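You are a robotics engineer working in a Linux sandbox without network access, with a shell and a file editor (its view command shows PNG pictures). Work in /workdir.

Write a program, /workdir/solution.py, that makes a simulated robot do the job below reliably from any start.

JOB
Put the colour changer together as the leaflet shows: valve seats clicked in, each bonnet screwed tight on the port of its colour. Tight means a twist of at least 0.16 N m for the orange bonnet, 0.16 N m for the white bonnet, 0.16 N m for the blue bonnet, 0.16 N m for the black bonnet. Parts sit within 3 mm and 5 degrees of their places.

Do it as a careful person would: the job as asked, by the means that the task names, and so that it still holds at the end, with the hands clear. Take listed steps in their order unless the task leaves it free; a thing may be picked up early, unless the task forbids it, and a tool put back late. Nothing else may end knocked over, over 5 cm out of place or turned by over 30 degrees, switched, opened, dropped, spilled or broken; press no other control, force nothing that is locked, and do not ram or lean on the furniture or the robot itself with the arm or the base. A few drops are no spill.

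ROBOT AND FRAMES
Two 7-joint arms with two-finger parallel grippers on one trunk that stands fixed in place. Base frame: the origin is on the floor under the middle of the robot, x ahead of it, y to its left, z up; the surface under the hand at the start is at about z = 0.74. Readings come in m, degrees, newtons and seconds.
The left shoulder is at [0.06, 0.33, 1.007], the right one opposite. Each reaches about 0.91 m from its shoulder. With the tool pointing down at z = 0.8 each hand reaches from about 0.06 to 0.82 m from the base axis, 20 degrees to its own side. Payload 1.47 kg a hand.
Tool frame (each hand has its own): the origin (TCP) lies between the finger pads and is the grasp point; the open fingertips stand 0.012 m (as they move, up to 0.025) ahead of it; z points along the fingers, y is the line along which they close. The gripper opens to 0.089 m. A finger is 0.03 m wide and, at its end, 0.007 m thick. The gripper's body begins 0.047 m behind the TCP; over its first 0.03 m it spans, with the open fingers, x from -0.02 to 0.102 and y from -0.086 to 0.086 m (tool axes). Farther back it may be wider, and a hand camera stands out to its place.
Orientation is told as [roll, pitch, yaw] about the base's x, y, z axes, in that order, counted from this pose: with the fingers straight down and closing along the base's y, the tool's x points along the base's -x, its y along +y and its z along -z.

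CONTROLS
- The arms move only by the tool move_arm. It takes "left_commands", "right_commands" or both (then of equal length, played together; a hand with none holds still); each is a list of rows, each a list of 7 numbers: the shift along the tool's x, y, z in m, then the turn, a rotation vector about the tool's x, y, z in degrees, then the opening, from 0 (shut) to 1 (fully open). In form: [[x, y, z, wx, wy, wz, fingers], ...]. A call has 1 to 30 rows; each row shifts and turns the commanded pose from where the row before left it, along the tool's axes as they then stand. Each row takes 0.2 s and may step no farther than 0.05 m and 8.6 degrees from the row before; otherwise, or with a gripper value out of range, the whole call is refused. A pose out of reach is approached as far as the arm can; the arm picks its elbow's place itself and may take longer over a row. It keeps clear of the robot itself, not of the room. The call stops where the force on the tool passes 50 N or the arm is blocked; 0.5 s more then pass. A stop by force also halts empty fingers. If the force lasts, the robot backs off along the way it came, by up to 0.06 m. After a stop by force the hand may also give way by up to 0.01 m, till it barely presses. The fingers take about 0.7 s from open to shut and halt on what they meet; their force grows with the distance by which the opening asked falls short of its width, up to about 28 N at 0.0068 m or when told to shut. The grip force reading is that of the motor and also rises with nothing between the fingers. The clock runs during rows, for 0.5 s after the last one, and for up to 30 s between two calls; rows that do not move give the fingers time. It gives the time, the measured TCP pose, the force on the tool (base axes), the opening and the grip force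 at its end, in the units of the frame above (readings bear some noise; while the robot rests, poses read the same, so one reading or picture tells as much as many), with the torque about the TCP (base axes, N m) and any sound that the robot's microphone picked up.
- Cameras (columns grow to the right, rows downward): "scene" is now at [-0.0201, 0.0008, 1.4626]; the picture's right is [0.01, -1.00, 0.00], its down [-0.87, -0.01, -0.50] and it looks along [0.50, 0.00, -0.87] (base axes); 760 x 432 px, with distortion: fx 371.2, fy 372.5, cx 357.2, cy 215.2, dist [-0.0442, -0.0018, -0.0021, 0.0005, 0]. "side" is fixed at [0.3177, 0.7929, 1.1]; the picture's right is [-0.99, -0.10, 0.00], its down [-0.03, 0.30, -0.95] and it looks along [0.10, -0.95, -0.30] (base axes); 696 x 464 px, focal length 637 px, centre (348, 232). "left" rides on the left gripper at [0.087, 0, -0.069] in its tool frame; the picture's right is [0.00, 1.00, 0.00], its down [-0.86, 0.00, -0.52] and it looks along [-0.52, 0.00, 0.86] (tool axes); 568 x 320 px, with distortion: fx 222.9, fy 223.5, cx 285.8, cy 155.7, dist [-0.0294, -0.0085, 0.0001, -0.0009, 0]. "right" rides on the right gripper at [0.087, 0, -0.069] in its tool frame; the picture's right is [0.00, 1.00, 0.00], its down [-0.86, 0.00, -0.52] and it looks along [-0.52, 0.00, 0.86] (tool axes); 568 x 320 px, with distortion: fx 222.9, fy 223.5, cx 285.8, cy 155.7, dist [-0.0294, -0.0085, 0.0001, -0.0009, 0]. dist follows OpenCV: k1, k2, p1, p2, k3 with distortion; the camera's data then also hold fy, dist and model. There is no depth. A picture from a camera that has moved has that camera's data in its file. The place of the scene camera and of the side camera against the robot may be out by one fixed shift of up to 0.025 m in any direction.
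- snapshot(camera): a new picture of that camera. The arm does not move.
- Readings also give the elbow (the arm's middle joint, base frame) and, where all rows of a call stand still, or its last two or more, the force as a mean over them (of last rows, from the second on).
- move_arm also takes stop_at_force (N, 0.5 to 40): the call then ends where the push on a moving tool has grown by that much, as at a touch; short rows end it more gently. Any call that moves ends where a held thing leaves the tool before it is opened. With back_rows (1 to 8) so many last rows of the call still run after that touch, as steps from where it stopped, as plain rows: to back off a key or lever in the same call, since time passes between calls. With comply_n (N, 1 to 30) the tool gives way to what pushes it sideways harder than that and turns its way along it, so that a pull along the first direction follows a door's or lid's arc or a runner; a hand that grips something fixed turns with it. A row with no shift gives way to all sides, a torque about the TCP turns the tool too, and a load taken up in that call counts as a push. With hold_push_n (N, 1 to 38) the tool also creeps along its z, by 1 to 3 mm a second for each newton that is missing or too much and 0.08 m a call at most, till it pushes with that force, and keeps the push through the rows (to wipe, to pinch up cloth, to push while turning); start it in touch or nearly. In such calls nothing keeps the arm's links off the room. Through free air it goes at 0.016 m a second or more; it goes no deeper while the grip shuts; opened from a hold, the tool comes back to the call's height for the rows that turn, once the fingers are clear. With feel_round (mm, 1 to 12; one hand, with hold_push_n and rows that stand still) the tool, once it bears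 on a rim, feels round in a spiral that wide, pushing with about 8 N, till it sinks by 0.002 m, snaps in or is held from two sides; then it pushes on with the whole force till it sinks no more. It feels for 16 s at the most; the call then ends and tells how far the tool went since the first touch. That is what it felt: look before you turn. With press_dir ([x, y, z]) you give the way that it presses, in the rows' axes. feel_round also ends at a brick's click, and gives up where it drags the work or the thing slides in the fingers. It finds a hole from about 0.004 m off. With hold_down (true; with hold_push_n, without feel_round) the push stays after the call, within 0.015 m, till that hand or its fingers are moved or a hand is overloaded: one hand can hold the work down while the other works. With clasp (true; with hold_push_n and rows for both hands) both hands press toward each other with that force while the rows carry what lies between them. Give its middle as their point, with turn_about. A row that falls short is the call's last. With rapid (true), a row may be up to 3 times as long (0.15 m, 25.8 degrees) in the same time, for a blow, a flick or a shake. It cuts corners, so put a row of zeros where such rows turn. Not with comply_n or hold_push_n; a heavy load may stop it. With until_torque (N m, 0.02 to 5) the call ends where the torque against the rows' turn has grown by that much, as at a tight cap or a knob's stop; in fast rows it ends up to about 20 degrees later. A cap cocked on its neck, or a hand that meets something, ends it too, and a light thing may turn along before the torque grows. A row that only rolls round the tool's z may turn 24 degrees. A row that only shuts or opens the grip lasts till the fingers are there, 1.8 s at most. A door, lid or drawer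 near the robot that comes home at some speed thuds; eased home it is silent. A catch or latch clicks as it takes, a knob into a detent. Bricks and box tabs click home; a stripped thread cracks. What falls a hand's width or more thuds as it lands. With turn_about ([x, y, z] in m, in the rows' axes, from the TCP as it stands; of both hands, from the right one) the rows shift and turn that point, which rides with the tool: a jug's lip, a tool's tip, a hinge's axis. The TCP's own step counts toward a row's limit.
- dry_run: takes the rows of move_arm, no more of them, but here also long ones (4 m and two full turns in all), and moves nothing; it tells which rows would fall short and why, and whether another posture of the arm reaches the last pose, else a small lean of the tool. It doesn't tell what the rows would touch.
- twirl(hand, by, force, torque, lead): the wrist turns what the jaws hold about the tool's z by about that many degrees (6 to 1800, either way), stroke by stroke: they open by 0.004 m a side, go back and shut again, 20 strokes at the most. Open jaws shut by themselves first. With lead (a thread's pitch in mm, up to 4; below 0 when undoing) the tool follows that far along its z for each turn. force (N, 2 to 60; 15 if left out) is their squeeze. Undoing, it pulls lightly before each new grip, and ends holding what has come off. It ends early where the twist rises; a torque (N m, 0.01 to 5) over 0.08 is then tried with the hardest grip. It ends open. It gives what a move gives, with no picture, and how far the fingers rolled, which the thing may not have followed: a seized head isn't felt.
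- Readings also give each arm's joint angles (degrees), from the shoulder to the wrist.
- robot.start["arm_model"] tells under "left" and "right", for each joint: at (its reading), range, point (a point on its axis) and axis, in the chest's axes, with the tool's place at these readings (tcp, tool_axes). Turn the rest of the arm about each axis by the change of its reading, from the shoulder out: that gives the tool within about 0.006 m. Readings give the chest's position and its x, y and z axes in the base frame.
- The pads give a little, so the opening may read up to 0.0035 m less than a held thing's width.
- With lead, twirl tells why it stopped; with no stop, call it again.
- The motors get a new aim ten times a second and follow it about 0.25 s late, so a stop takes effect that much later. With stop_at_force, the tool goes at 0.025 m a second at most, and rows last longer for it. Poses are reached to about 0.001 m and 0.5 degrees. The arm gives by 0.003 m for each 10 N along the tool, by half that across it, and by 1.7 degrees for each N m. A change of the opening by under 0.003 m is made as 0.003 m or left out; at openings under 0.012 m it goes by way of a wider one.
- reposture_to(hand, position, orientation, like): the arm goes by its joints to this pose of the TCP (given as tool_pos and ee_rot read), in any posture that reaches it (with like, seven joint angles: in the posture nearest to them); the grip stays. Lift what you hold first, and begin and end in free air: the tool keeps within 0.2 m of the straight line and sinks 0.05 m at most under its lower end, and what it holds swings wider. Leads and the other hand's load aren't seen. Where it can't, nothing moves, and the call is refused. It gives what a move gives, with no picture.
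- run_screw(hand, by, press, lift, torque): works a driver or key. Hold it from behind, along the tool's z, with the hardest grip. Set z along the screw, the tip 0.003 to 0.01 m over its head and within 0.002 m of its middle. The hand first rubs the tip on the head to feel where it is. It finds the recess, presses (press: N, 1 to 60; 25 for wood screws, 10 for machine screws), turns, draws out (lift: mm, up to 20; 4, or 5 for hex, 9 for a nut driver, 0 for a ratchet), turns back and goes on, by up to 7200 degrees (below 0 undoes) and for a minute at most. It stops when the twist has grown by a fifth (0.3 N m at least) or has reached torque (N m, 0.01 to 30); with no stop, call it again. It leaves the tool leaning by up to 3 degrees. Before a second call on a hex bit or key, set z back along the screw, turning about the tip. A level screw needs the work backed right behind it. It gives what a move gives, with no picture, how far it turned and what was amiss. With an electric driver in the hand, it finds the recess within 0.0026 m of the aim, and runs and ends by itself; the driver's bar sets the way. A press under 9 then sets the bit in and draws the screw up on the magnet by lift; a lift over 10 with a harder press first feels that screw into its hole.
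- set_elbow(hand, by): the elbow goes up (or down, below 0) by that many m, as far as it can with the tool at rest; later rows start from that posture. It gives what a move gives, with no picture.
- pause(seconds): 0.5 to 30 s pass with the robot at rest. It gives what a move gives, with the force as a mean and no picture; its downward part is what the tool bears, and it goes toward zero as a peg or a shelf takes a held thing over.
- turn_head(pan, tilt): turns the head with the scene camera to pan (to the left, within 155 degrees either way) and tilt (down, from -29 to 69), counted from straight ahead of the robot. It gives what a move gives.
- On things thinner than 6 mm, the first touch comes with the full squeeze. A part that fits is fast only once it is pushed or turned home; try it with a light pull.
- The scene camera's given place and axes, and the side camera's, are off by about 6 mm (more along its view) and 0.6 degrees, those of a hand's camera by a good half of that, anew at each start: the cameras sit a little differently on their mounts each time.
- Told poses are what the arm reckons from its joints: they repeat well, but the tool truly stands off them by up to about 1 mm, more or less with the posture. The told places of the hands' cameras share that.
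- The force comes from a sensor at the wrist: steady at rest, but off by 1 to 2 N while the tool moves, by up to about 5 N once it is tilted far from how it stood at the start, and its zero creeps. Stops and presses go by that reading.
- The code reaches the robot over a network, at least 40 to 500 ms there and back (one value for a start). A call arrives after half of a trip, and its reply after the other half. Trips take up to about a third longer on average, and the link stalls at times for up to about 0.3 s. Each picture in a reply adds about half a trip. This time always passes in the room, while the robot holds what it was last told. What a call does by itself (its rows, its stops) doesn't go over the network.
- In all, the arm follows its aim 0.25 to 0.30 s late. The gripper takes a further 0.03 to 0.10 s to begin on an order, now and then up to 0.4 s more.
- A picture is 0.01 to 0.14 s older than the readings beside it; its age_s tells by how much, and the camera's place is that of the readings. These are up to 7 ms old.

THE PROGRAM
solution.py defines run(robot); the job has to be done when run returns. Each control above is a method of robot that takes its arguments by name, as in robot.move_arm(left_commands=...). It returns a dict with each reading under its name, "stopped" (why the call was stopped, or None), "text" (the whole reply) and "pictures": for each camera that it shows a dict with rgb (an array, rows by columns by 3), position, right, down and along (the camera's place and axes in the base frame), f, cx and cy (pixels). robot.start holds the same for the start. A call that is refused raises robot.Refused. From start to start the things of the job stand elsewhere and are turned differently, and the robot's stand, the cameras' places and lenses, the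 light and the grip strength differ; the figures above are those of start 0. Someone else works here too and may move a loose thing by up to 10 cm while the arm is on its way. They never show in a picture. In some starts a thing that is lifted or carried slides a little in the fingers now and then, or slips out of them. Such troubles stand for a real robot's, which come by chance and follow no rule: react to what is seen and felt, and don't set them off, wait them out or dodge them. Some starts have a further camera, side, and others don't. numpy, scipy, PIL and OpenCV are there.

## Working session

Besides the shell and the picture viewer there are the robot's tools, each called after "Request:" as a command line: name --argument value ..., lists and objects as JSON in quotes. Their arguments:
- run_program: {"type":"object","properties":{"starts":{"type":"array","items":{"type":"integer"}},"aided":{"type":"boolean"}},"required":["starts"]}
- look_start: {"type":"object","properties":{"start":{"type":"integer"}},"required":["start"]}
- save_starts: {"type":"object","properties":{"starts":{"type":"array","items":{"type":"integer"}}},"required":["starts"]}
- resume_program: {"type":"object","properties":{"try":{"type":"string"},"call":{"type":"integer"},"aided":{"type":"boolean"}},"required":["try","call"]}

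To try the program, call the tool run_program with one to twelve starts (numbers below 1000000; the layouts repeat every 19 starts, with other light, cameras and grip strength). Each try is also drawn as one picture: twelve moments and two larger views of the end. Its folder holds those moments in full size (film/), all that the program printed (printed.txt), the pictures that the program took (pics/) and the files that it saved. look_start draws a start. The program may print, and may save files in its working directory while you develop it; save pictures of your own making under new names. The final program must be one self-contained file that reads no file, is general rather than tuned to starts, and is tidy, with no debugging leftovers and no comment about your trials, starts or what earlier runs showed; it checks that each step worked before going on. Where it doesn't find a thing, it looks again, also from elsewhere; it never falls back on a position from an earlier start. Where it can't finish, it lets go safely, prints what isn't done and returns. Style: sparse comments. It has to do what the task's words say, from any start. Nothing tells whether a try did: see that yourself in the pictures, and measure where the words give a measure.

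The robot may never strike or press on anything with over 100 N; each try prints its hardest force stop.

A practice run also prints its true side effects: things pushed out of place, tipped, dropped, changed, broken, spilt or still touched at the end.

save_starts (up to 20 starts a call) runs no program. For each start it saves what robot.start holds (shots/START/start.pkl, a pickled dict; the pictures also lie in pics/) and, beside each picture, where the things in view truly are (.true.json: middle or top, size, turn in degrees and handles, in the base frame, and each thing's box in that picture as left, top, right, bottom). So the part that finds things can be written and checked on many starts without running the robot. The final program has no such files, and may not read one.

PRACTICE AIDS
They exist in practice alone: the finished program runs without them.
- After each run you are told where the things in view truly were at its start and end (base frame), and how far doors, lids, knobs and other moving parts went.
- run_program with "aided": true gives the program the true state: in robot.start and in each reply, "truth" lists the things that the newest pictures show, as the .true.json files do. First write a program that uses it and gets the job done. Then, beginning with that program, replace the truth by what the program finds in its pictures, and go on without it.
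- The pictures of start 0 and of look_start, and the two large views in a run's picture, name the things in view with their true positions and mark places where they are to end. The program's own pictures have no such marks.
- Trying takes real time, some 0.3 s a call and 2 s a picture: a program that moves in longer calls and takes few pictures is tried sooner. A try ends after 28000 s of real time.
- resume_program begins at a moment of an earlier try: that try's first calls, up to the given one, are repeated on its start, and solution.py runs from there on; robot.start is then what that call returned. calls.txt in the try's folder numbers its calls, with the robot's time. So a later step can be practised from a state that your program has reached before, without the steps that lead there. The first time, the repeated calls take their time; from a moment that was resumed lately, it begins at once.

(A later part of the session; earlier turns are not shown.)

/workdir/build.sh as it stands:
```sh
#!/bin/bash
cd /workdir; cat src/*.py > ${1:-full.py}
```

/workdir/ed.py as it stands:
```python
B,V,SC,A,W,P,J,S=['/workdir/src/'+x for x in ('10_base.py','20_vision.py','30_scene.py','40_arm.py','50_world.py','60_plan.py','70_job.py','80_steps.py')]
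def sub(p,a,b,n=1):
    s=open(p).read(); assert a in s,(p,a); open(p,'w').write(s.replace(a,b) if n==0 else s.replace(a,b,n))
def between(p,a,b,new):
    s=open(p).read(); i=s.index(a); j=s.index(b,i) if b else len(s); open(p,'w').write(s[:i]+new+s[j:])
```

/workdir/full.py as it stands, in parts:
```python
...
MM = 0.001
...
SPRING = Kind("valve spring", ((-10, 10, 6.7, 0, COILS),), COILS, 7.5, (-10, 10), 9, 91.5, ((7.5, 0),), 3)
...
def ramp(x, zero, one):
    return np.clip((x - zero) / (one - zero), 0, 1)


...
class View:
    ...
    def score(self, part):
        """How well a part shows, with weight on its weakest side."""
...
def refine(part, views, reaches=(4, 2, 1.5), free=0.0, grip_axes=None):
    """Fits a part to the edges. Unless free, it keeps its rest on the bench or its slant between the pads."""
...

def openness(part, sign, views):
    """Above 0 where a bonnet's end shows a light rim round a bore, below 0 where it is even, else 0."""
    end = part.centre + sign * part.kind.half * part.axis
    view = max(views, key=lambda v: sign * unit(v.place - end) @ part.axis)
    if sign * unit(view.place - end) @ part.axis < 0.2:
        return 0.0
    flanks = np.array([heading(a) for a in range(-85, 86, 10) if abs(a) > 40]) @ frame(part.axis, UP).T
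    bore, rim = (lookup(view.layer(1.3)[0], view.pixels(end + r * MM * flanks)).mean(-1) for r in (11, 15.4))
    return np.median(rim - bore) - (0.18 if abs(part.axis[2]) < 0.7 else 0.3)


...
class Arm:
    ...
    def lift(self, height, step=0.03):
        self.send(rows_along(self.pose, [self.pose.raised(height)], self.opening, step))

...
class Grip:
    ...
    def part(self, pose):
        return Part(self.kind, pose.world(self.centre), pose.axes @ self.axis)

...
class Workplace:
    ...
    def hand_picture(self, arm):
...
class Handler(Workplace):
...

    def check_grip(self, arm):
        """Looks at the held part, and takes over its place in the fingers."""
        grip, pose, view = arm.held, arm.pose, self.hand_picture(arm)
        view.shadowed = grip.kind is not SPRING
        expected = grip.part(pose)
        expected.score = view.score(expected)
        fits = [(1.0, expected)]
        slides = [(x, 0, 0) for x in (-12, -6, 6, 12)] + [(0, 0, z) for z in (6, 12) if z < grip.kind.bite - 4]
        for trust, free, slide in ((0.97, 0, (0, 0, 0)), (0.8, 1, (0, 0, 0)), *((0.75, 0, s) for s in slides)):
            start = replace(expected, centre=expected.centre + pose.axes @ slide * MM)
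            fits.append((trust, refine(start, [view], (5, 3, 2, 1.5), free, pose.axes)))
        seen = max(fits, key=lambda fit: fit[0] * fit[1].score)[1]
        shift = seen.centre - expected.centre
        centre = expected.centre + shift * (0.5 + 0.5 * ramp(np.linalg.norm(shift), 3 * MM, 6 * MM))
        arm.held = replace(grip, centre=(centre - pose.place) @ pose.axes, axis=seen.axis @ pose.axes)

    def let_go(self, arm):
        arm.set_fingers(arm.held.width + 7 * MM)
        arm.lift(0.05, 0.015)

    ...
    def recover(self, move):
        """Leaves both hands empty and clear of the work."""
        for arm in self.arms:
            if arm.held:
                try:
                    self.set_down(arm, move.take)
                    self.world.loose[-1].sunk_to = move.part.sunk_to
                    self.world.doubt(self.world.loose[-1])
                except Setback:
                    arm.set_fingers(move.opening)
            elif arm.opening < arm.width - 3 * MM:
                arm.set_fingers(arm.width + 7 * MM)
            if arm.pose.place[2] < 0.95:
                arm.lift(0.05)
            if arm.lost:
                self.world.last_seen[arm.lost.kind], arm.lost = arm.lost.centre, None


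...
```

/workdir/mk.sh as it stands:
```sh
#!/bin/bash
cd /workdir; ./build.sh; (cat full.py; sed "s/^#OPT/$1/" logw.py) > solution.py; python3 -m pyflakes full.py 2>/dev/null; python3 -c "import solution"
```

View /workdir/v/a.png

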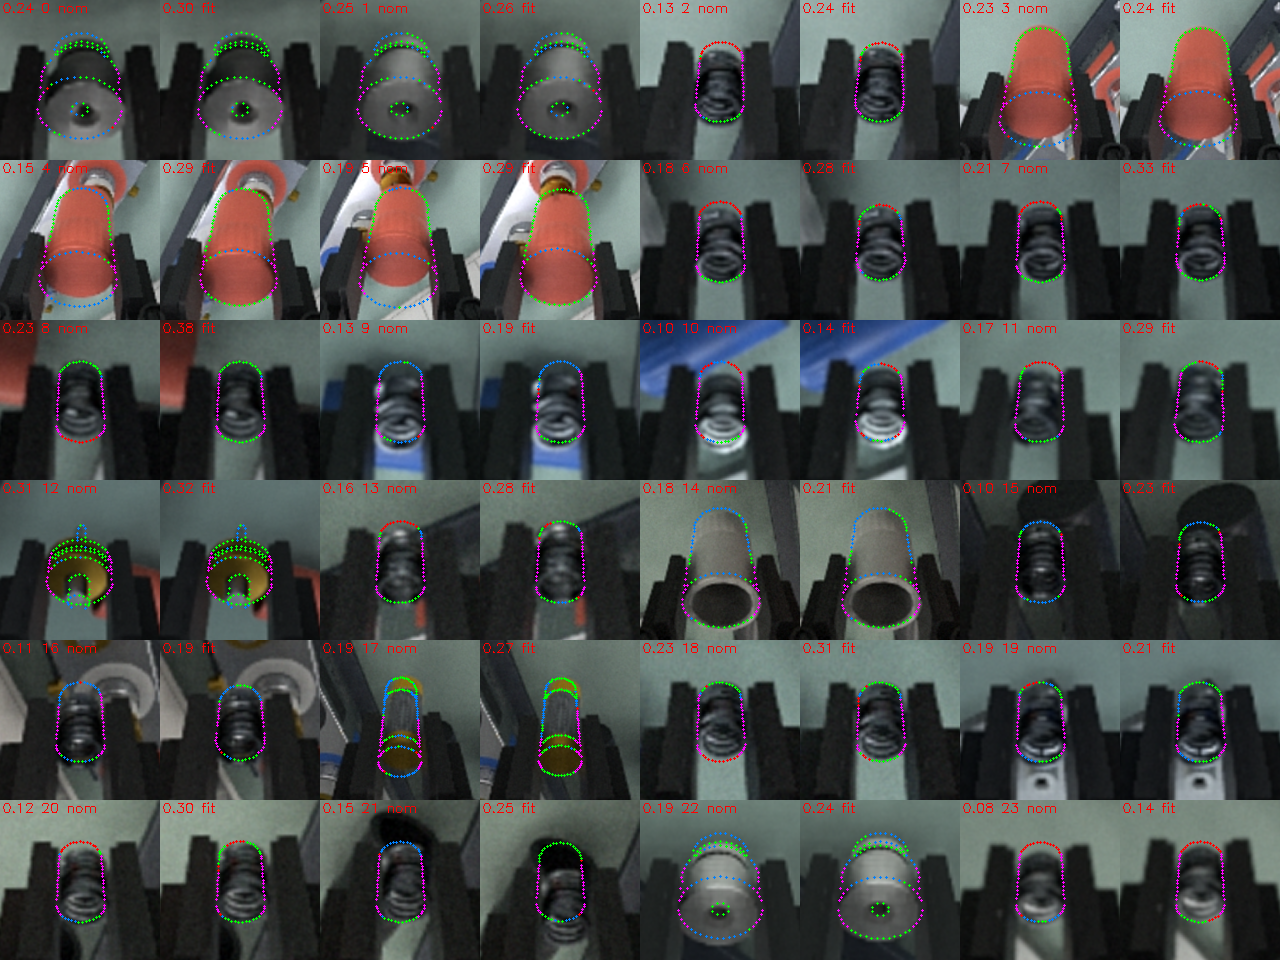

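```bash
cd /workdir && cat > /tmp/e4.py <<'E'
import sys; sys.path.insert(0,'/workdir')
from ed import *
between(S,'    def check_grip(self, arm):','    def let_go(self, arm):','''    def check_grip(self, arm):
        """Takes over the held part's place in the fingers; a slide must show against a second background too."""
        grip, pose, views = arm.held, arm.pose, []
        expected = grip.part(pose)
        for rise in (0, 0.035):
            if rise:
                arm.lift(rise)
            views.append(self.hand_picture(arm))
            views[-1].shadowed = grip.kind is not SPRING
            views[-1].place, views[-1].axes = views[0].place, views[0].axes
            seen = fit_in_hand(expected, views, pose.axes)
            shift = seen.centre - expected.centre
            if np.linalg.norm(shift) < 3.5 * MM:
                break
        centre = expected.centre + shift * (0.5 + 0.5 * ramp(np.linalg.norm(shift), 3 * MM, 6 * MM))
        arm.held = replace(grip, centre=(centre - pose.place) @ pose.axes, axis=seen.axis @ pose.axes)

''')
sub(V,'def openness(','''def fit_in_hand(expected, views, tool_axes):
    """The best fit of a held part, with less trust in one that has turned or slid."""
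    fits = [(1.0, replace(expected, score=np.mean([view.score(expected) for view in views])))]
    slides = [(x, 0, 0) for x in (-12, -6, 6, 12)] + [(0, 0, z) for z in (6, 12) if z < expected.kind.bite - 4]
    for trust, free, slide in ((0.97, 0, (0, 0, 0)), (0.8, 1, (0, 0, 0)), *((0.75, 0, s) for s in slides)):
        start = replace(expected, centre=expected.centre + tool_axes @ slide * MM)
        fits.append((trust, refine(start, views, (5, 3, 2, 1.5), free, tool_axes)))
    return max(fits, key=lambda fit: fit[0] * fit[1].score)[1]


def openness(''')
E
python3 /tmp/e4.py; ./mk.sh; python3 unused.py; for s in 47 55 60; do echo == $s; grep -n -B4 -A14 "EXC advance" runs/027_start$s/log.txt | grep -vE 'fell_in False|ELBOW|PIC' | cut -c1-200; done
```

```text
never read: ['_', 'run']
undefined: []
== 47
164-566 prepare <move left sl0 L0 op46 port1 short0 c0.2 roll 56>50 put[538.5 154.8 853.4] <orange bonnet [447.2 256.3 769.2] t0 s0.00 err [ 0.2  1.3 -0.8] tilt 0/0>>
165-575   pick l stop_=5 [446.7 256.3 805.2] F [ 0.1  0.9 -0.1] tz 0.01 w 0.0459  
166-581   enter l [463.9 153.8 822.5] F [ 0.   1.3 -0.1] tz 0.01 w 0.0  4 : the held thing left the tool 
167-581 EXC enter Setback('the orange bonnet slipped out of the left hand')
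168:581 EXC advance Setback('the orange bonnet slipped out of the left hand')
169-581   recover l [464.5 153.6 829.6] F [-0.3  1.5  0.1] tz 0.01 w 0.0  1 : the held thing left the tool 
171-590   touch l stop_=3 [538.3 154.3 865.3] F [-0.3  0.9  0.4] tz 0.02 w 0.0  17 :  
172-591 feel_top -0.0001
174-594 detect <orange bonnet [467.3 150.6 769.3] t0 s0.65 err [ 0.3  0.6 -0.7] tilt 0/0>
178-606 examine <orange bonnet [467.3 151.3 768.6] t0 s0.60 err [ 0.3  1.3 -1.4] tilt 0/0>
180-610 prepare <move left sl0 L0 op46 port1 short0 c0.1 roll 249>245 put[538.5 154.8 853.4] <orange bonnet [467.2 151.1 768.6] t0 s0.65 err [ 0.2  1.1 -1.4] tilt 0/0>>
181-618   pick l stop_=5 [467.5 151.1 803.8] F [ 0.2  1.  -0.4] tz 0.01 w 0.0465  
== 55
72-202 prepare <move left sl0 L0 op34 port1 short0 c1.2 roll 130>138 put[487.6  53.9 838.5] <piston needle [ 364.3 -112.   771.7] t0 s0.33 err [ 0.3  1.  -0.3] tilt 0/0>>
73-206   pick l stop_=5 [ 364.5 -112.1  800.2] F [0.7 0.4 0.5] tz 0.0 w 0.0336  
74-210   enter l [ 364.3 -111.9  841.3] F [0.6 0.5 0.5] tz 0.0 w 0.0  1 : the held thing left the tool 
75-210 EXC enter Setback('the piston needle slipped out of the left hand')
76:210 EXC advance Setback('the piston needle slipped out of the left hand')
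79-213 detect <piston needle [ 363.7 -111.9  771.8] t0 s0.42 err [-0.3  1.1 -0.2] tilt 0/0> <piston needle [512.9 289.6 756. ] t135 s0.33 err [148.9 402.6 -16. ] tilt 135/0> <piston needle [537.7 309.
82-217 prepare <move left sl0 L0 op34 port1 short0 c1.2 roll 146>153 put[487.6  53.9 838.5] <piston needle [ 363.5 -112.1  771.6] t0 s0.42 err [-0.5  0.9 -0.4] tilt 0/0>>
83-224   pick l stop_=5 [ 362.2 -111.8  798.9] F [0.5 0.5 0.5] tz 0.01 w 0.0336  
85-232 check_grip <piston needle [412.5  53.5 830.4] t0 s0.00 err [-0.5  0.5  1.4] tilt 0/0>
86-242   feel_way_in l stop_=4 [487.6  54.  839.3] F [0.4 0.4 0.8] tz 0.01 w 0.0224  26 :  
87-242 enter 0.0009
89-251   touch l stop_=3 [487.6  53.6 854. ] F [0.3 0.8 1.1] tz 0.0 w 0.0  16 :  
90-252 feel_top -0.0002
--
214-743 examine <white bonnet [238.2 -61.3 758.2] t90 s0.36 err [-0.8  0.7  1.2] tilt 90/90>
215-743 prepare <move left sl70 L0 op46 port0 short0 c4.9 roll 159>81 put[370.8 106.8 793.4] <white bonnet [238.2 -61.3 758.2] t90 s0.59 err [-0.8  0.7  1.2] tilt 90/90>>
216-754   pick l stop_=5 [238.2 -85.1 779.9] F [0.  0.2 0.6] tz 0.01 w 0.046  
217:757 EXC advance Setback('the white bonnet slipped out of the left hand')
220-770   touch l stop_=3 [488.2  -7.8 866.3] F [-0.1  0.2  1.2] tz 0.0 w 0.0  16 :  
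221-771 feel_top 0.0006
223-776 detect <white bonnet [244.3 -59.9 757.6] t90 s0.42 err [-0.7  1.1 -0.4] tilt 90/90> <white bonnet [ 459.3 -106.2  817.5] t0 s0.20 err [214.3 -45.2  59.5] tilt 0/90>
230-788 examine <white bonnet [244.1 -60.  758.2] t90 s0.34 err [-0.9  1.   0.2] tilt 90/90>
== 60
207-860 examine <white bonnet [466.2  33.6 757.7] t90 s0.35 err [-0.8 -0.4  0.7] tilt 90/90>
208-860 prepare <move left sl70 L0 op46 port0 short0 c1.4 roll 187>277 put[478.9  12.1 789.5] <white bonnet [466.2  33.6 757.7] t90 s0.58 err [-0.8 -0.4  0.7] tilt 90/90>>
210-876   pick l stop_=5 [483.8  23.7 770.7] F [2.  0.8 1. ] tz 0.1 w 0.0456  
211:879 EXC advance Setback('the fingers shut to 0 mm instead of on the white bonnet')
213-889   touch l stop_=3 [637.9 -10.6 866.4] F [1.5 0.1 1.4] tz 0.02 w 0.0  17 :  
214-890 feel_top 0.0011
216-894 detect <white bonnet [552.9  85.  757.2] t90 s0.49 err [-0.1 -1.  -0.8] tilt 90/90> <white bonnet [625.7 -33.2 817.8] t0 s0.22 err [  72.7 -119.2   59.8] tilt 0/90>
220-906 examine <white bonnet [552.   85.3 758.2] t91 s0.36 err [-1.  -0.7  0.2] tilt 91/90>
224-918 examine <white bonnet [551.9  85.2 757.7] t90 s0.37 err [-1.1 -0.8 -0.3] tilt 90/90>
225-918 prepare <move left sl-45 L0 op46 port0 short0 c1.4 roll 87>91 put[512.5  55.9 790.9] <white bonnet [551.9  85.2 757.7] t90 s0.49 err [-1.1 -0.8 -0.3] tilt 90/90>>
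```

```bash
cd /workdir && cat > /tmp/e5.py <<'E'
import sys; sys.path.insert(0,'/workdir')
from ed import *
sub(S,'''            if arm.pose.place[2] < 0.95:
                arm.lift(0.05)
''','''            clear = arm.pose.place[2] + 0.05
            for _ in range(2):
                if arm.pose.place[2] < min(clear - 0.01, 0.95):
                    arm.lift(clear - arm.pose.place[2])
''')
E
python3 /tmp/e5.py; ./mk.sh "DROP=dict(seat=.2,needle=.25,spring=.25,strainer=.35,bonnet=.15);DROPLEN=.3"
```

```text
(no output)
```

Request:
run_program --starts '[59,61,62,63,64,65,66,67]' --aided true

```text
start 59: the program ran to its end; ended at 2173 s after 1280 calls; force stops 0; side effects: none; picture: runs/028_start59/film.png
truly, at the start (base frame, m): piston needle middle [0.397, -0.04, 0.772], turned 90.0 degrees; valve spring middle [0.349, -0.04, 0.76], turned 90.0 degrees; piston needle middle [0.397, -0.09, 0.772], turned 90.0 degrees; valve spring middle [0.349, -0.09, 0.76], turned 90.0 degrees; piston needle middle [0.397, -0.14, 0.772], turned 90.0 degrees; valve spring middle [0.349, -0.14, 0.76], turned 90.0 degrees; paint strainer middle [0.449, -0.054, 0.766], turned 43.0 degrees; valve seat middle [0.317, 0.054, 0.752], turned 118.0 degrees; valve seat middle [0.468, 0.146, 0.752], turned 80.0 degrees; valve seat middle [0.319, 0.262, 0.752], turned 75.0 degrees; orange bonnet middle [0.313, 0.125, 0.757], turned -100.0 degrees; white bonnet middle [0.455, 0.243, 0.757], turned 143.0 degrees; blue bonnet middle [0.423, 0.064, 0.757], turned -152.0 degrees; black bonnet middle [0.404, 0.165, 0.757], turned 110.0 degrees; needle stand middle [0.373, -0.09, 0.757], turned -90.0 degrees; red sample middle [0.587, -0.3, 0.755],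 turned -87.0 degrees
truly, at the end (base frame, m): piston needle middle [0.538, 0.153, 0.81], turned 90.0 degrees; valve spring middle [0.537, 0.152, 0.832], turned 120.0 degrees; piston needle middle [0.538, 0.092, 0.81], turned -126.0 degrees; valve spring middle [0.537, 0.092, 0.832], turned 120.0 degrees; piston needle middle [0.539, 0.029, 0.81], turned 105.0 degrees; valve spring middle [0.54, 0.029, 0.832], turned 120.0 degrees; paint strainer middle [0.538, -0.033, 0.814], turned 43.0 degrees; valve seat middle [0.538, 0.091, 0.8], turned 132.0 degrees; valve seat middle [0.538, 0.153, 0.8], turned 80.0 degrees; valve seat middle [0.538, 0.029, 0.8], turned 43.0 degrees; orange bonnet middle [0.538, 0.153, 0.818], turned 100.0 degrees; white bonnet middle [0.538, 0.091, 0.818], turned -175.0 degrees; blue bonnet middle [0.538, 0.029, 0.818], turned 17.0 degrees; black bonnet middle [0.538, -0.033, 0.818], turned -173.0 degrees; primed cover middle [0.583, 0.5, 0.755], turned -93.0 degrees; sample box right side middle [0.573, -0.553, 0.741], turned to 0.0 degrees (shut 90.0, open 0.0)
truly, parts that move: sample box right side turns from 90 (shut) to 0 (open) degrees: 0 at the start, 0 to 0 on the way, 0 at the end
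Setback with the piston needle for the white port: the piston needle slipped out of the right hand
Setback with the piston needle for the white port: the piston needle slipped out of the right hand
Setback with the piston needle for the white port: the piston needle slipped out of the right hand
Setback with the orange bonnet for the orange port: the orange bonnet slipped out of the right hand
Setback with the orange bonnet for the orange port: the left hand did not get there: out of reach
Setback with the blue bonnet for the blue port: the left arm can't get there
Setback with the blue bonnet for the blue port: the blue bonnet slipped out of the left hand
Setback with the blue bonnet for the blue port: the blue bonnet slipped out of the right hand
The colour changer is put together.

start 61: the program ran to its end; ended at 1025 s after 721 calls; force stops 0; side effects: none; picture: runs/028_start61/film.png
truly, at the start (base frame, m): piston needle middle [0.515, -0.067, 0.772], turned 86.0 degrees; valve spring middle [0.467, -0.063, 0.76], turned 86.0 degrees; piston needle middle [0.512, -0.117, 0.772], turned 86.0 degrees; valve spring middle [0.464, -0.113, 0.76], turned 86.0 degrees; piston needle middle [0.508, -0.167, 0.772], turned 86.0 degrees; valve spring middle [0.46, -0.163, 0.76], turned 86.0 degrees; paint strainer middle [0.453, 0.359, 0.766], turned 48.0 degrees; valve seat middle [0.578, 0.392, 0.752], turned -102.0 degrees; valve seat middle [0.486, 0.026, 0.752], turned -96.0 degrees; valve seat middle [0.399, -0.108, 0.752], turned -92.0 degrees; orange bonnet middle [0.648, 0.347, 0.757], turned 65.0 degrees; white bonnet middle [0.465, 0.209, 0.757], turned -123.0 degrees; blue bonnet middle [0.427, 0.02, 0.757], turned 111.0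 degrees; black bonnet middle [0.529, 0.094, 0.757], turned 23.0 degrees; needle stand middle [0.488, -0.115, 0.757], turned -94.0 degrees; red sample middle [0.687, -0.3, 0.755], turned -87.0 degrees
truly, at the end (base frame, m): piston needle middle [0.515, -0.067, 0.772], turned 86.0 degrees; valve spring middle [0.467, -0.063, 0.76], turned 86.0 degrees; piston needle middle [0.512, -0.117, 0.772], turned 86.0 degrees; valve spring middle [0.464, -0.113, 0.76], turned 86.0 degrees; piston needle middle [0.508, -0.167, 0.772], turned 86.0 degrees; valve spring middle [0.46, -0.163, 0.76], turned 86.0 degrees; paint strainer middle [0.453, 0.359, 0.766], turned 48.0 degrees; valve seat middle [0.638, 0.153, 0.8], turned -131.0 degrees; valve seat middle [0.562, 0.275, 0.752], turned 172.0 degrees; valve seat middle [0.638, 0.091, 0.8], turned -22.0 degrees; orange bonnet middle [0.648, 0.347, 0.757], turned 65.0 degrees; white bonnet middle [0.465, 0.209, 0.757], turned -123.0 degrees; blue bonnet middle [0.421, 0.018, 0.758], turned -159.0 degrees; black bonnet middle [0.525, 0.107, 0.77], turned 86.0 degrees; primed cover middle [0.683, 0.5, 0.755], turned -93.0 degrees
Setback with the valve seat for the orange port: the valve seat slipped out of the left hand
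Setback with the valve seat for the white port: the valve seat slipped out of the left hand
Setback with the valve seat for the white port: the valve seat does not go into the white port
Setback with the valve seat for the white port: the valve seat does not go into the white port
Setback with the valve seat for the white port: the valve seat slipped out of the left hand
Setback with the valve seat for the blue port: there is no way to take the valve seat
Setback with the valve seat for the blue port: there is no way to take the valve seat
Setback with the valve seat for the blue port: there is no way to take the valve seat
Stopped: the valve seat could not be fitted. Not done: valve seat (blue port), piston needle (orange port), piston needle (white port), piston needle (blue port), valve spring (orange port), valve spring (white port), valve spring (blue port), paint strainer (black port), orange bonnet (orange port), white bonnet (white port), blue bonnet (blue port), black bonnet (black port)

start 62: the program ran to its end; ended at 762 s after 562 calls; force stops 0; side effects: none; picture: runs/028_start62/film.png
truly, at the start (base frame, m): piston needle middle [0.506, -0.111, 0.772], turned 86.0 degrees; valve spring middle [0.458, -0.107, 0.76], turned 86.0 degrees; piston needle middle [0.502, -0.161, 0.772], turned 86.0 degrees; valve spring middle [0.454, -0.157, 0.76], turned 86.0 degrees; piston needle middle [0.498, -0.211, 0.772], turned 86.0 degrees; valve spring middle [0.45, -0.207, 0.76], turned 86.0 degrees; paint strainer middle [0.378, 0.312, 0.766], turned -41.0 degrees; valve seat middle [0.333, -0.08, 0.752], turned 91.0 degrees; valve seat middle [0.345, 0.03, 0.752], turned -103.0 degrees; valve seat middle [0.367, -0.155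, 0.752], turned -62.0 degrees; orange bonnet middle [0.518, 0.258, 0.757], turned 42.0 degrees; white bonnet middle [0.379, 0.119, 0.757], turned 59.0 degrees; blue bonnet middle [0.5, -0.049, 0.758], turned -123.0 degrees; black bonnet middle [0.438, -0.009, 0.757], turned 49.0 degrees; needle stand middle [0.478, -0.159, 0.757], turned -94.0 degrees; red sample middle [0.637, -0.35, 0.755], turned -87.0 degrees
truly, at the end (base frame, m): 
truly, parts that move: sample box right front ear turns from 90 (shut) to 0 (open) degrees: -0 at the start, -0 to -0 on the way, -0 at the end
Setback with the valve seat for the orange port: the valve seat slipped out of the left hand
Setback with the valve seat for the white port: the valve seat slipped out of the left hand
Setback with the valve seat for the blue port: the valve seat slipped out of the left hand
Stopped: the valve seat could not be fitted. Not done: valve seat (blue port), piston needle (orange port), piston needle (white port), piston needle (blue port), valve spring (orange port), valve spring (white port), valve spring (blue port), paint strainer (black port), orange bonnet (orange port), white bonnet (white port), blue bonnet (blue port), black bonnet (black port)

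start 63: the program ran to its end; ended at 1812 s after 1026 calls; force stops 0; side effects: none; picture: runs/028_start63/film.png
truly, at the start (base frame, m): piston needle middle [0.366, -0.057, 0.772], turned 80.0 degrees; valve spring middle [0.318, -0.049, 0.76], turned 80.0 degrees; piston needle middle [0.357, -0.106, 0.772], turned 80.0 degrees; valve spring middle [0.31, -0.098, 0.76], turned 80.0 degrees; piston needle middle [0.348, -0.155, 0.772], turned 80.0 degrees; valve spring middle [0.301, -0.147, 0.76], turned 80.0 degrees; paint strainer middle [0.297, 0.137, 0.766], turned 26.0 degrees; valve seat middle [0.222, -0.043, 0.752], turned -99.0 degrees; valve seat middle [0.424, -0.034, 0.752], turned -49.0 degrees; valve seat middle [0.232, -0.131, 0.752], turned 167.0 degrees; orange bonnet middle [0.43, -0.189, 0.757], turned 97.0 degrees; white bonnet middle [0.346, 0.041, 0.757], turned 136.0 degrees; blue bonnet middle [0.491, 0.213, 0.757], turned -57.0 degrees; black bonnet middle [0.413, 0.046, 0.757], turned -93.0 degrees; needle stand middle [0.333, -0.102, 0.757], turned -100.0 degrees; primed cover middle [0.533, 0.45, 0.755], turned -93.0 degrees
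truly, at the end (base frame, m): piston needle middle [0.488, 0.103, 0.81], turned 110.0 degrees; valve spring middle [0.488, 0.101, 0.832], turned 107.0 degrees; piston needle middle [0.488, 0.041, 0.81], turned 97.0 degrees; valve spring middle [0.488, 0.04, 0.832], turned 109.0 degrees; piston needle middle [0.488, -0.02, 0.81], turned 95.0 degrees; valve spring middle [0.488, -0.02, 0.832], turned 109.0 degrees; paint strainer middle [0.488, -0.083, 0.814], turned 30.0 degrees; valve seat middle [0.488, 0.041, 0.8], turned -67.0 degrees; valve seat middle [0.488, 0.103, 0.8], turned -35.0 degrees; valve seat middle [0.488, -0.021, 0.8], turned -161.0 degrees; orange bonnet middle [0.488, 0.103, 0.818], turned 174.0 degrees; white bonnet middle [0.488, 0.041, 0.818], turned -79.0 degrees; blue bonnet middle [0.488, -0.021, 0.818], turned 18.0 degrees; black bonnet middle [0.488, -0.083, 0.818], turned -27.0 degrees; primed cover middle [0.533, 0.56, 0.755], turned -88.0 degrees; sample box right front ear middle [0.523, -0.506, 0.741], turned to -0.0 degrees (shut 90.0, open 0.0)
truly, parts that move: sample box right front ear turns from 90 (shut) to 0 (open) degrees: -0 at the start, -0 to -0 on the way, -0 at the end
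Setback with the paint strainer for the black port: the paint strainer slipped out of the left hand
Setback with the blue bonnet for the blue port: the blue bonnet slipped out of the left hand
Setback with the blue bonnet for the blue port: the blue bonnet slipped out of the left hand
The colour changer is put together.

start 64: the program ran to its end; ended at 2022 s after 1147 calls; force stops 0; side effects: none; picture: runs/028_start64/film.png
truly, at the start (base frame, m): piston needle middle [0.529, 0.008, 0.772], turned 95.0 degrees; valve spring middle [0.481, 0.004, 0.76], turned 95.0 degrees; piston needle middle [0.534, -0.042, 0.772], turned 95.0 degrees; valve spring middle [0.486, -0.046, 0.76], turned 95.0 degrees; piston needle middle [0.538, -0.091, 0.772], turned 95.0 degrees; valve spring middle [0.49, -0.096, 0.76], turned 95.0 degrees; paint strainer middle [0.497, 0.067, 0.766], turned 151.0 degrees; valve seat middle [0.382, 0.08, 0.752], turned -8.0 degrees; valve seat middle [0.567, 0.15, 0.752], turned -40.0 degrees; valve seat middle [0.426, -0.042, 0.752], turned -3.0 degrees; orange bonnet middle [0.458, 0.37, 0.757], turned 0.0 degrees; white bonnet middle [0.604, 0.296, 0.757], turned 25.0 degrees; blue bonnet middle [0.497, 0.256, 0.757], turned -132.0 degrees; black bonnet middle [0.457, 0.156, 0.757], turned -133.0 degrees; needle stand middle [0.51, -0.044, 0.757], turned -85.0 degrees
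truly, at the end (base frame, m): piston needle middle [0.638, 0.092, 0.81], turned 109.0 degrees; valve spring middle [0.639, 0.152, 0.832], turned 110.0 degrees; piston needle middle [0.639, 0.153, 0.81], turned 111.0 degrees; valve spring middle [0.639, 0.028, 0.832], turned -90.0 degrees; piston needle middle [0.639, 0.029, 0.81], turned 110.0 degrees; valve spring middle [0.639, 0.092, 0.832], turned 107.0 degrees; paint strainer middle [0.638, -0.033, 0.814], turned 136.0 degrees; valve seat middle [0.638, 0.029, 0.8], turned 7.0 degrees; valve seat middle [0.638, 0.153, 0.8], turned -37.0 degrees; valve seat middle [0.638, 0.091, 0.8], turned 11.0 degrees; orange bonnet middle [0.638, 0.153, 0.818], turned -33.0 degrees; white bonnet middle [0.638, 0.091, 0.818], turned 56.0 degrees; blue bonnet middle [0.638, 0.029, 0.818], turned -144.0 degrees; black bonnet middle [0.638, -0.033, 0.818], turned -80.0 degrees
Setback with the valve spring for the white port: the valve spring slipped out of the left hand
Setback with the valve spring for the white port: the valve spring slipped out of the left hand
Setback with the valve spring for the blue port: the valve spring slipped out of the left hand
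Setback with the valve spring for the blue port: the valve spring slipped out of the left hand
Setback with the valve spring for the blue port: the fingers shut to 0 mm instead of on the valve spring
The colour changer is put together.

start 65: the program ran to its end; ended at 1737 s after 930 calls; force stops 0; side effects: none; picture: runs/028_start65/film.png
truly, at the start (base frame, m): piston needle middle [0.424, -0.134, 0.772], turned 79.0 degrees; valve spring middle [0.377, -0.125, 0.76], turned 79.0 degrees; piston needle middle [0.415, -0.183, 0.772], turned 79.0 degrees; valve spring middle [0.368, -0.174, 0.76], turned 79.0 degrees; piston needle middle [0.406, -0.232, 0.772], turned 79.0 degrees; valve spring middle [0.358, -0.223, 0.76], turned 79.0 degrees; paint strainer middle [0.286, -0.267, 0.766], turned 59.0 degrees; valve seat middle [0.294, 0.089, 0.752], turned -121.0 degrees; valve seat middle [0.363, 0.057, 0.752], turned -69.0 degrees; valve seat middle [0.483, 0.269, 0.752], turned 12.0 degrees; orange bonnet middle [0.404, -0.021, 0.757], turned -28.0 degrees; white bonnet middle [0.384, 0.162, 0.757], turned -21.0 degrees; blue bonnet middle [0.547, 0.183, 0.757], turned -27.0 degrees; black bonnet middle [0.302, 0.185, 0.757], turned -133.0 degrees; needle stand middle [0.391, -0.178, 0.757], turned -101.0 degrees; red sample middle [0.587, -0.4, 0.755], turned -87.0 degrees
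truly, at the end (base frame, m): piston needle middle [0.539, 0.053, 0.81], turned 96.0 degrees; valve spring middle [0.539, 0.054, 0.832], turned 78.0 degrees; piston needle middle [0.538, -0.009, 0.81], turned 95.0 degrees; valve spring middle [0.539, -0.009, 0.832], turned 80.0 degrees; piston needle middle [0.538, -0.07, 0.81], turned 95.0 degrees; valve spring middle [0.539, -0.069, 0.832], turned 93.0 degrees; paint strainer middle [0.538, -0.133, 0.814], turned 89.0 degrees; valve seat middle [0.538, -0.009, 0.8], turned -106.0 degrees; valve seat middle [0.538, -0.071, 0.8], turned 157.0 degrees; valve seat middle [0.538, 0.053, 0.8], turned -2.0 degrees; orange bonnet middle [0.538, 0.053, 0.818], turned 84.0 degrees; white bonnet middle [0.538, -0.009, 0.818], turned -79.0 degrees; blue bonnet middle [0.538, -0.071, 0.818], turned -124.0 degrees; black bonnet middle [0.538, -0.133, 0.818], turned -94.0 degrees; primed cover middle [0.583, 0.51, 0.755], turned -88.0 degrees; sample box right front ear middle [0.573, -0.556, 0.741], turned to -0.0 degrees (shut 90.0, open 0.0)
truly, parts that move: sample box right front ear turns from 90 (shut) to 0 (open) degrees: -0 at the start, -0 to -0 on the way, -0 at the end
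Setback with the valve seat for the orange port: the fingers shut to 0 mm instead of on the valve seat
Setback with the valve seat for the blue port: the valve seat slipped out of the left hand
The colour changer is put together.

start 66: the program ran to its end; ended at 1594 s after 1026 calls; force stops 0; side effects: none; picture: runs/028_start66/film.png
truly, at the start (base frame, m): piston needle middle [0.397, -0.057, 0.772], turned 99.0 degrees; valve spring middle [0.35, -0.064, 0.76], turned 99.0 degrees; piston needle middle [0.405, -0.106, 0.772], turned 99.0 degrees; valve spring middle [0.357, -0.113, 0.76], turned 99.0 degrees; piston needle middle [0.413, -0.155, 0.772], turned 99.0 degrees; valve spring middle [0.365, -0.163, 0.76], turned 99.0 degrees; paint strainer middle [0.291, 0.081, 0.766], turned -44.0 degrees; valve seat middle [0.481, 0.203, 0.752], turned 134.0 degrees; valve seat middle [0.381, 0.018, 0.752], turned 84.0 degrees; valve seat middle [0.379, 0.201, 0.752], turned 17.0 degrees; orange bonnet middle [0.497, 0.268, 0.757], turned -98.0 degrees; white bonnet middle [0.414, 0.086, 0.757], turned 87.0 degrees; blue bonnet middle [0.354, 0.085, 0.757], turned -69.0 degrees; black bonnet middle [0.312, 0.317, 0.757], turned 0.0 degrees; needle stand middle [0.381, -0.11, 0.757], turned -81.0 degrees; leaflet middle [0.711, 0.121, 0.873], turned -87.0 degrees
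truly, at the end (base frame, m): piston needle middle [0.538, 0.153, 0.81], turned 90.0 degrees; valve spring middle [0.539, 0.154, 0.832], turned 177.0 degrees; piston needle middle [0.538, 0.091, 0.81], turned 129.0 degrees; valve spring middle [0.539, 0.092, 0.832], turned 100.0 degrees; piston needle middle [0.539, 0.029, 0.81], turned 114.0 degrees; valve spring middle [0.54, 0.029, 0.832], turned 113.0 degrees; paint strainer middle [0.538, -0.033, 0.814], turned -74.0 degrees; valve seat middle [0.538, 0.153, 0.8], turned 136.0 degrees; valve seat middle [0.538, 0.091, 0.8], turned 99.0 degrees; valve seat middle [0.538, 0.029, 0.8], turned 2.0 degrees; orange bonnet middle [0.538, 0.153, 0.818], turned 40.0 degrees; white bonnet middle [0.538, 0.091, 0.818], turned 140.0 degrees; blue bonnet middle [0.538, 0.029, 0.818], turned -110.0 degrees; black bonnet middle [0.538, -0.033, 0.818], turned -95.0 degrees; primed cover middle [0.583, 0.5, 0.755], turned -93.0 degrees; primed cover middle [0.583, 0.61, 0.755], turned -88.0 degrees
truly, parts that move: sample box right side turns from 90 (shut) to 0 (open) degrees: 0 at the start, 0 to 0 on the way, 0 at the end
Setback with the piston needle for the orange port: the piston needle slipped out of the left hand
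Setback with the valve spring for the orange port: the valve spring slipped out of the left hand
Setback with the white bonnet for the white port: the white bonnet slipped out of the right hand
Setback with the blue bonnet for the blue port: the blue bonnet slipped out of the right hand
The colour changer is put together.

start 67: the program ran to its end; ended at 1443 s after 858 calls; force stops 0; side effects: none; picture: runs/028_start67/film.png
truly, at the start (base frame, m): piston needle middle [0.495, 0.02, 0.772], turned 92.0 degrees; valve spring middle [0.447, 0.018, 0.76], turned 92.0 degrees; piston needle middle [0.498, -0.03, 0.772], turned 92.0 degrees; valve spring middle [0.45, -0.032, 0.76], turned 92.0 degrees; piston needle middle [0.5, -0.08, 0.772], turned 92.0 degrees; valve spring middle [0.452, -0.082, 0.76], turned 92.0 degrees; paint strainer middle [0.522, 0.348, 0.766], turned 165.0 degrees; valve seat middle [0.468, 0.097, 0.752], turned 37.0 degrees; valve seat middle [0.562, 0.215, 0.752], turned 87.0 degrees; valve seat middle [0.393, 0.144, 0.752], turned 88.0 degrees; orange bonnet middle [0.537, 0.121, 0.757], turned -86.0 degrees; white bonnet middle [0.585, 0.34, 0.757], turned 131.0 degrees; blue bonnet middle [0.438, 0.279, 0.757], turned 81.0 degrees; black bonnet middle [0.465, 0.171, 0.757], turned -123.0 degrees; needle stand middle [0.474, -0.031, 0.757], turned -88.0 degrees
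truly, at the end (base frame, m): piston needle middle [0.638, 0.203, 0.81], turned 122.0 degrees; valve spring middle [0.637, 0.203, 0.832], turned 122.0 degrees; piston needle middle [0.638, 0.141, 0.81], turned 108.0 degrees; valve spring middle [0.638, 0.14, 0.832], turned 121.0 degrees; piston needle middle [0.639, 0.079, 0.81], turned 1.0 degrees; valve spring middle [0.64, 0.08, 0.832], turned 122.0 degrees; paint strainer middle [0.638, 0.017, 0.814], turned 135.0 degrees; valve seat middle [0.638, 0.141, 0.8], turned 49.0 degrees; valve seat middle [0.638, 0.203, 0.8], turned 90.0 degrees; valve seat middle [0.638, 0.079, 0.8], turned 85.0 degrees; orange bonnet middle [0.638, 0.203, 0.818], turned -97.0 degrees; white bonnet middle [0.638, 0.141, 0.818], turned 72.0 degrees; blue bonnet middle [0.638, 0.079, 0.818], turned 84.0 degrees; black bonnet middle [0.638, 0.017, 0.818], turned -124.0 degrees
Setback with the piston needle for the blue port: the piston needle slipped out of the left hand
The colour changer is put together.
```

```bash
cd /workdir; awk '/DONE valve seat white/{f=1} f' runs/028_start62/log.txt | grep -vE 'fell_in False|ELBOW|PIC' | cut -c1-210 | head -70
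```

```text
246 advance DONE valve seat white
257 examine <valve seat [457.1 118.5 751.4] t180 s0.36 err [ 0.1 -0.5 -0.6] tilt 180/180>
257 prepare <move left sl0 L0 op31 port0 short2 c0.1 roll 133>128 put[472.5 157.  769.2] <valve seat [457.1 118.5 751.4] t180 s0.39 err [ 0.1 -0.5 -0.6] tilt 180/180>>
267   pick l stop_=5 [457.3 118.1 765.7] F [0.  0.1 0.4] tz 0.0 w 0.0303  
275   set_down l stop_=3 [472.8 157.6 768.7] F [0.4 0.2 0.2] tz 0.01 w 0.0229  
278 advance 
288 examine <valve seat [473.4 157.1 751.6] t180 s0.35 err [ 0.4  0.1 -0.4] tilt 180/180>
288 prepare <move left sl0 L0 op31 port0 short2 c0.1 roll 308>314 put[472.5  97.  769.3] <valve seat [473.4 157.1 751.6] t180 s0.00 err [ 0.4  0.1 -0.4] tilt 180/180>>
295   pick l stop_=5 [473.4 156.9 766.7] F [0.2 0.2 0.3] tz -0.01 w 0.0307  
303   set_down l stop_=3 [472.2  97.2 769.2] F [0.1 0.  0.3] tz 0.0 w 0.0229  
305 advance 
315 examine <valve seat [471.1  98.1 751.2] t180 s0.36 err [ 0.1 -0.9 -0.8] tilt 180/180>
315 prepare <move left sl0 L0 op30 port0 short2 c0.1 roll 89>83 put[472.5 157.  769.3] <valve seat [471.1  98.1 751.2] t180 s0.00 err [ 0.1 -0.9 -0.8] tilt 180/180>>
325   pick l stop_=5 [471.1  98.3 766.6] F [0.4 0.3 0.2] tz 0.0 w 0.03  
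335   set_down l stop_=3 [472.6 157.2 769.3] F [0.2 0.1 0. ] tz 0.01 w 0.0226  
338 advance 
351 examine <valve seat [472.5 154.8 751.4] t180 s0.35 >
351 prepare <move left sl0 L0 op30 port0 short2 c0.0 roll 233>239 put[472.5  97.  769.2] <valve seat [472.5 154.8 751.4] t180 s0.00 >>
360   pick l stop_=5 [472.7 154.4 766.3] F [0.2 0.  0.4] tz 0.0 w 0.03  
367   set_down l stop_=3 [472.8  96.4 769.8] F [0.3 0.3 0.2] tz 0.0 w 0.0229  
369 advance 
381 examine <valve seat [474.1  97.  751.5] t180 s0.36 err [ 0.1  0.  -0.5] tilt 180/180>
381 prepare <move left sl0 L0 op31 port0 short2 c0.1 roll 44>38 put[472.5 157.  769.3] <valve seat [474.1  97.  751.5] t180 s0.00 err [ 0.1  0.  -0.5] tilt 180/180>>
385 REPOSTURE left
394   pick l stop_=5 [473.5  97.3 767.1] F [0.2 0.2 0.1] tz 0.01 w 0.0303  
406   set_down l stop_=3 [472.4 156.8 768.7] F [0.3 0.  0. ] tz 0.0 w 0.0226  
409 advance 
418 examine <valve seat [472.  157.2 751.5] t180 s0.37 err [ 0.   0.2 -0.5] tilt 180/180>
418 prepare <move left sl0 L0 op31 port0 short2 c0.1 roll 218>224 put[472.5  97.  769.3] <valve seat [472.  157.2 751.5] t180 s0.00 err [ 0.   0.2 -0.5] tilt 180/180>>
426   pick l stop_=5 [472.  157.3 767.2] F [0.2 0.  0.1] tz 0.01 w 0.0307  
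428 TESTDROP
431 EXC advance Setback('the valve seat slipped out of the left hand')
437 detect <valve seat [472.6  98.1 751.9] t0 s0.31 >
447 examine <valve seat [472.3 101.8 751.4] t180 s0.35 >
460 examine <valve seat [472.2 101.7 751.4] t180 s0.38 >
460 prepare <move left sl0 L0 op31 port0 short2 c0.0 roll 74>68 put[472.5 157.  769.3] <valve seat [472.2 101.7 751.4] t180 s0.31 >>
470   pick l stop_=5 [471.4 102.4 766.9] F [0.4 0.  0.3] tz 0.0 w 0.0307  
480   set_down l stop_=3 [472.9 156.4 769.3] F [0.4 0.2 0.1] tz -0.01 w 0.0226  
482 advance 
492 examine <valve seat [472.7 155.1 751.4] t180 s0.36 >
492 prepare <move left sl0 L0 op31 port0 short2 c0.1 roll 248>254 put[472.5  97.  769.2] <valve seat [472.7 155.1 751.4] t180 s0.00 >>
502   pick l stop_=5 [472.8 155.2 765.8] F [0.3 0.2 0.3] tz 0.0 w 0.0307  
511   set_down l stop_=3 [472.   96.9 768.3] F [0.4 0.  0.3] tz 0.01 w 0.0218  
514 advance 
524 examine <valve seat [471.3  97.7 751.4] t180 s0.36 >
524 prepare <move left sl0 L0 op31 port0 short2 c0.1 roll 104>98 put[472.5 157.1 769.3] <valve seat [471.3  97.7 751.4] t180 s0.00 >>
532   pick l stop_=5 [471.3  97.8 766.9] F [0.2 0.2 0.3] tz 0.0 w 0.0307  
538   set_down l stop_=3 [472.  157.2 768.3] F [0.4 0.3 0.3] tz 0.0 w 0.0229  
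541 advance 
552 examine <valve seat [471.8 157.3 751.2] t180 s0.36 >
552 prepare <move left sl0 L0 op30 port0 short2 c0.1 roll 293>299 put[472.5  97.  769.3] <valve seat [471.8 157.3 751.2] t180 s0.00 >>
558   pick l stop_=5 [471.8 158.4 766.3] F [ 0.5 -0.1  0.7] tz 0.0 w 0.0303  
569   set_down l stop_=3 [472.7  97.8 768.3] F [0.2 0.1 0.4] tz 0.0 w 0.0215  
571 advance 
582 examine <valve seat [472.9  97.9 751.6] t180 s0.36 err [-0.1 -0.1 -0.4] tilt 180/180>
582 prepare <move left sl0 L0 op30 port0 short2 c0.1 roll 149>143 put[472.5 157.  769.2] <valve seat [472.9  97.9 751.6] t180 s0.00 err [-0.1 -0.1 -0.4] tilt 180/180>>
592   pick l stop_=5 [474.   97.5 766.6] F [0.2 0.3 0.3] tz 0.01 w 0.03  
600   set_down l stop_=3 [473.  156.9 767.9] F [0.4 0.3 0.3] tz 0.01 w 0.0229  
602 advance 
612 examine <valve seat [473.7 156.3 751.4] t180 s0.33 err [ 0.7 -0.7 -0.6] tilt 180/180>
612 prepare <move left sl0 L0 op31 port0 short2 c0.2 roll 278>284 put[472.5  97.  769.3] <valve seat [473.7 156.3 751.4] t180 s0.00 err [ 0.7 -0.7 -0.6] tilt 180/180>>
623   pick l stop_=5 [474.  156.  766.1] F [0.5 0.1 0.5] tz 0.0 w 0.0303  
632   set_down l stop_=3 [471.7  97.4 768.2] F [0.4 0.4 0.1] tz 0.01 w 0.0226  
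635 advance 
645 examine <valve seat [472.2  98.4 751.3] t180 s0.36 >
645 prepare <move left sl0 L0 op30 port0 short2 c0.1 roll 119>113 put[472.5 157.  769.3] <valve seat [472.2  98.4 751.3] t180 s0.00 >>
656   pick l stop_=5 [472.3  99.1 765.5] F [0.3 0.  0.2] tz 0.0 w 0.03  
666   set_down l stop_=3 [473.  157.2 769.1] F [0.4 0.2 0.1] tz 0.0 w 0.0215  
668 advance 
678 examine <valve seat [472.3 157.7 751.3] t180 s0.35 err [ 0.3 -0.3 -0.7] tilt 180/180>
```

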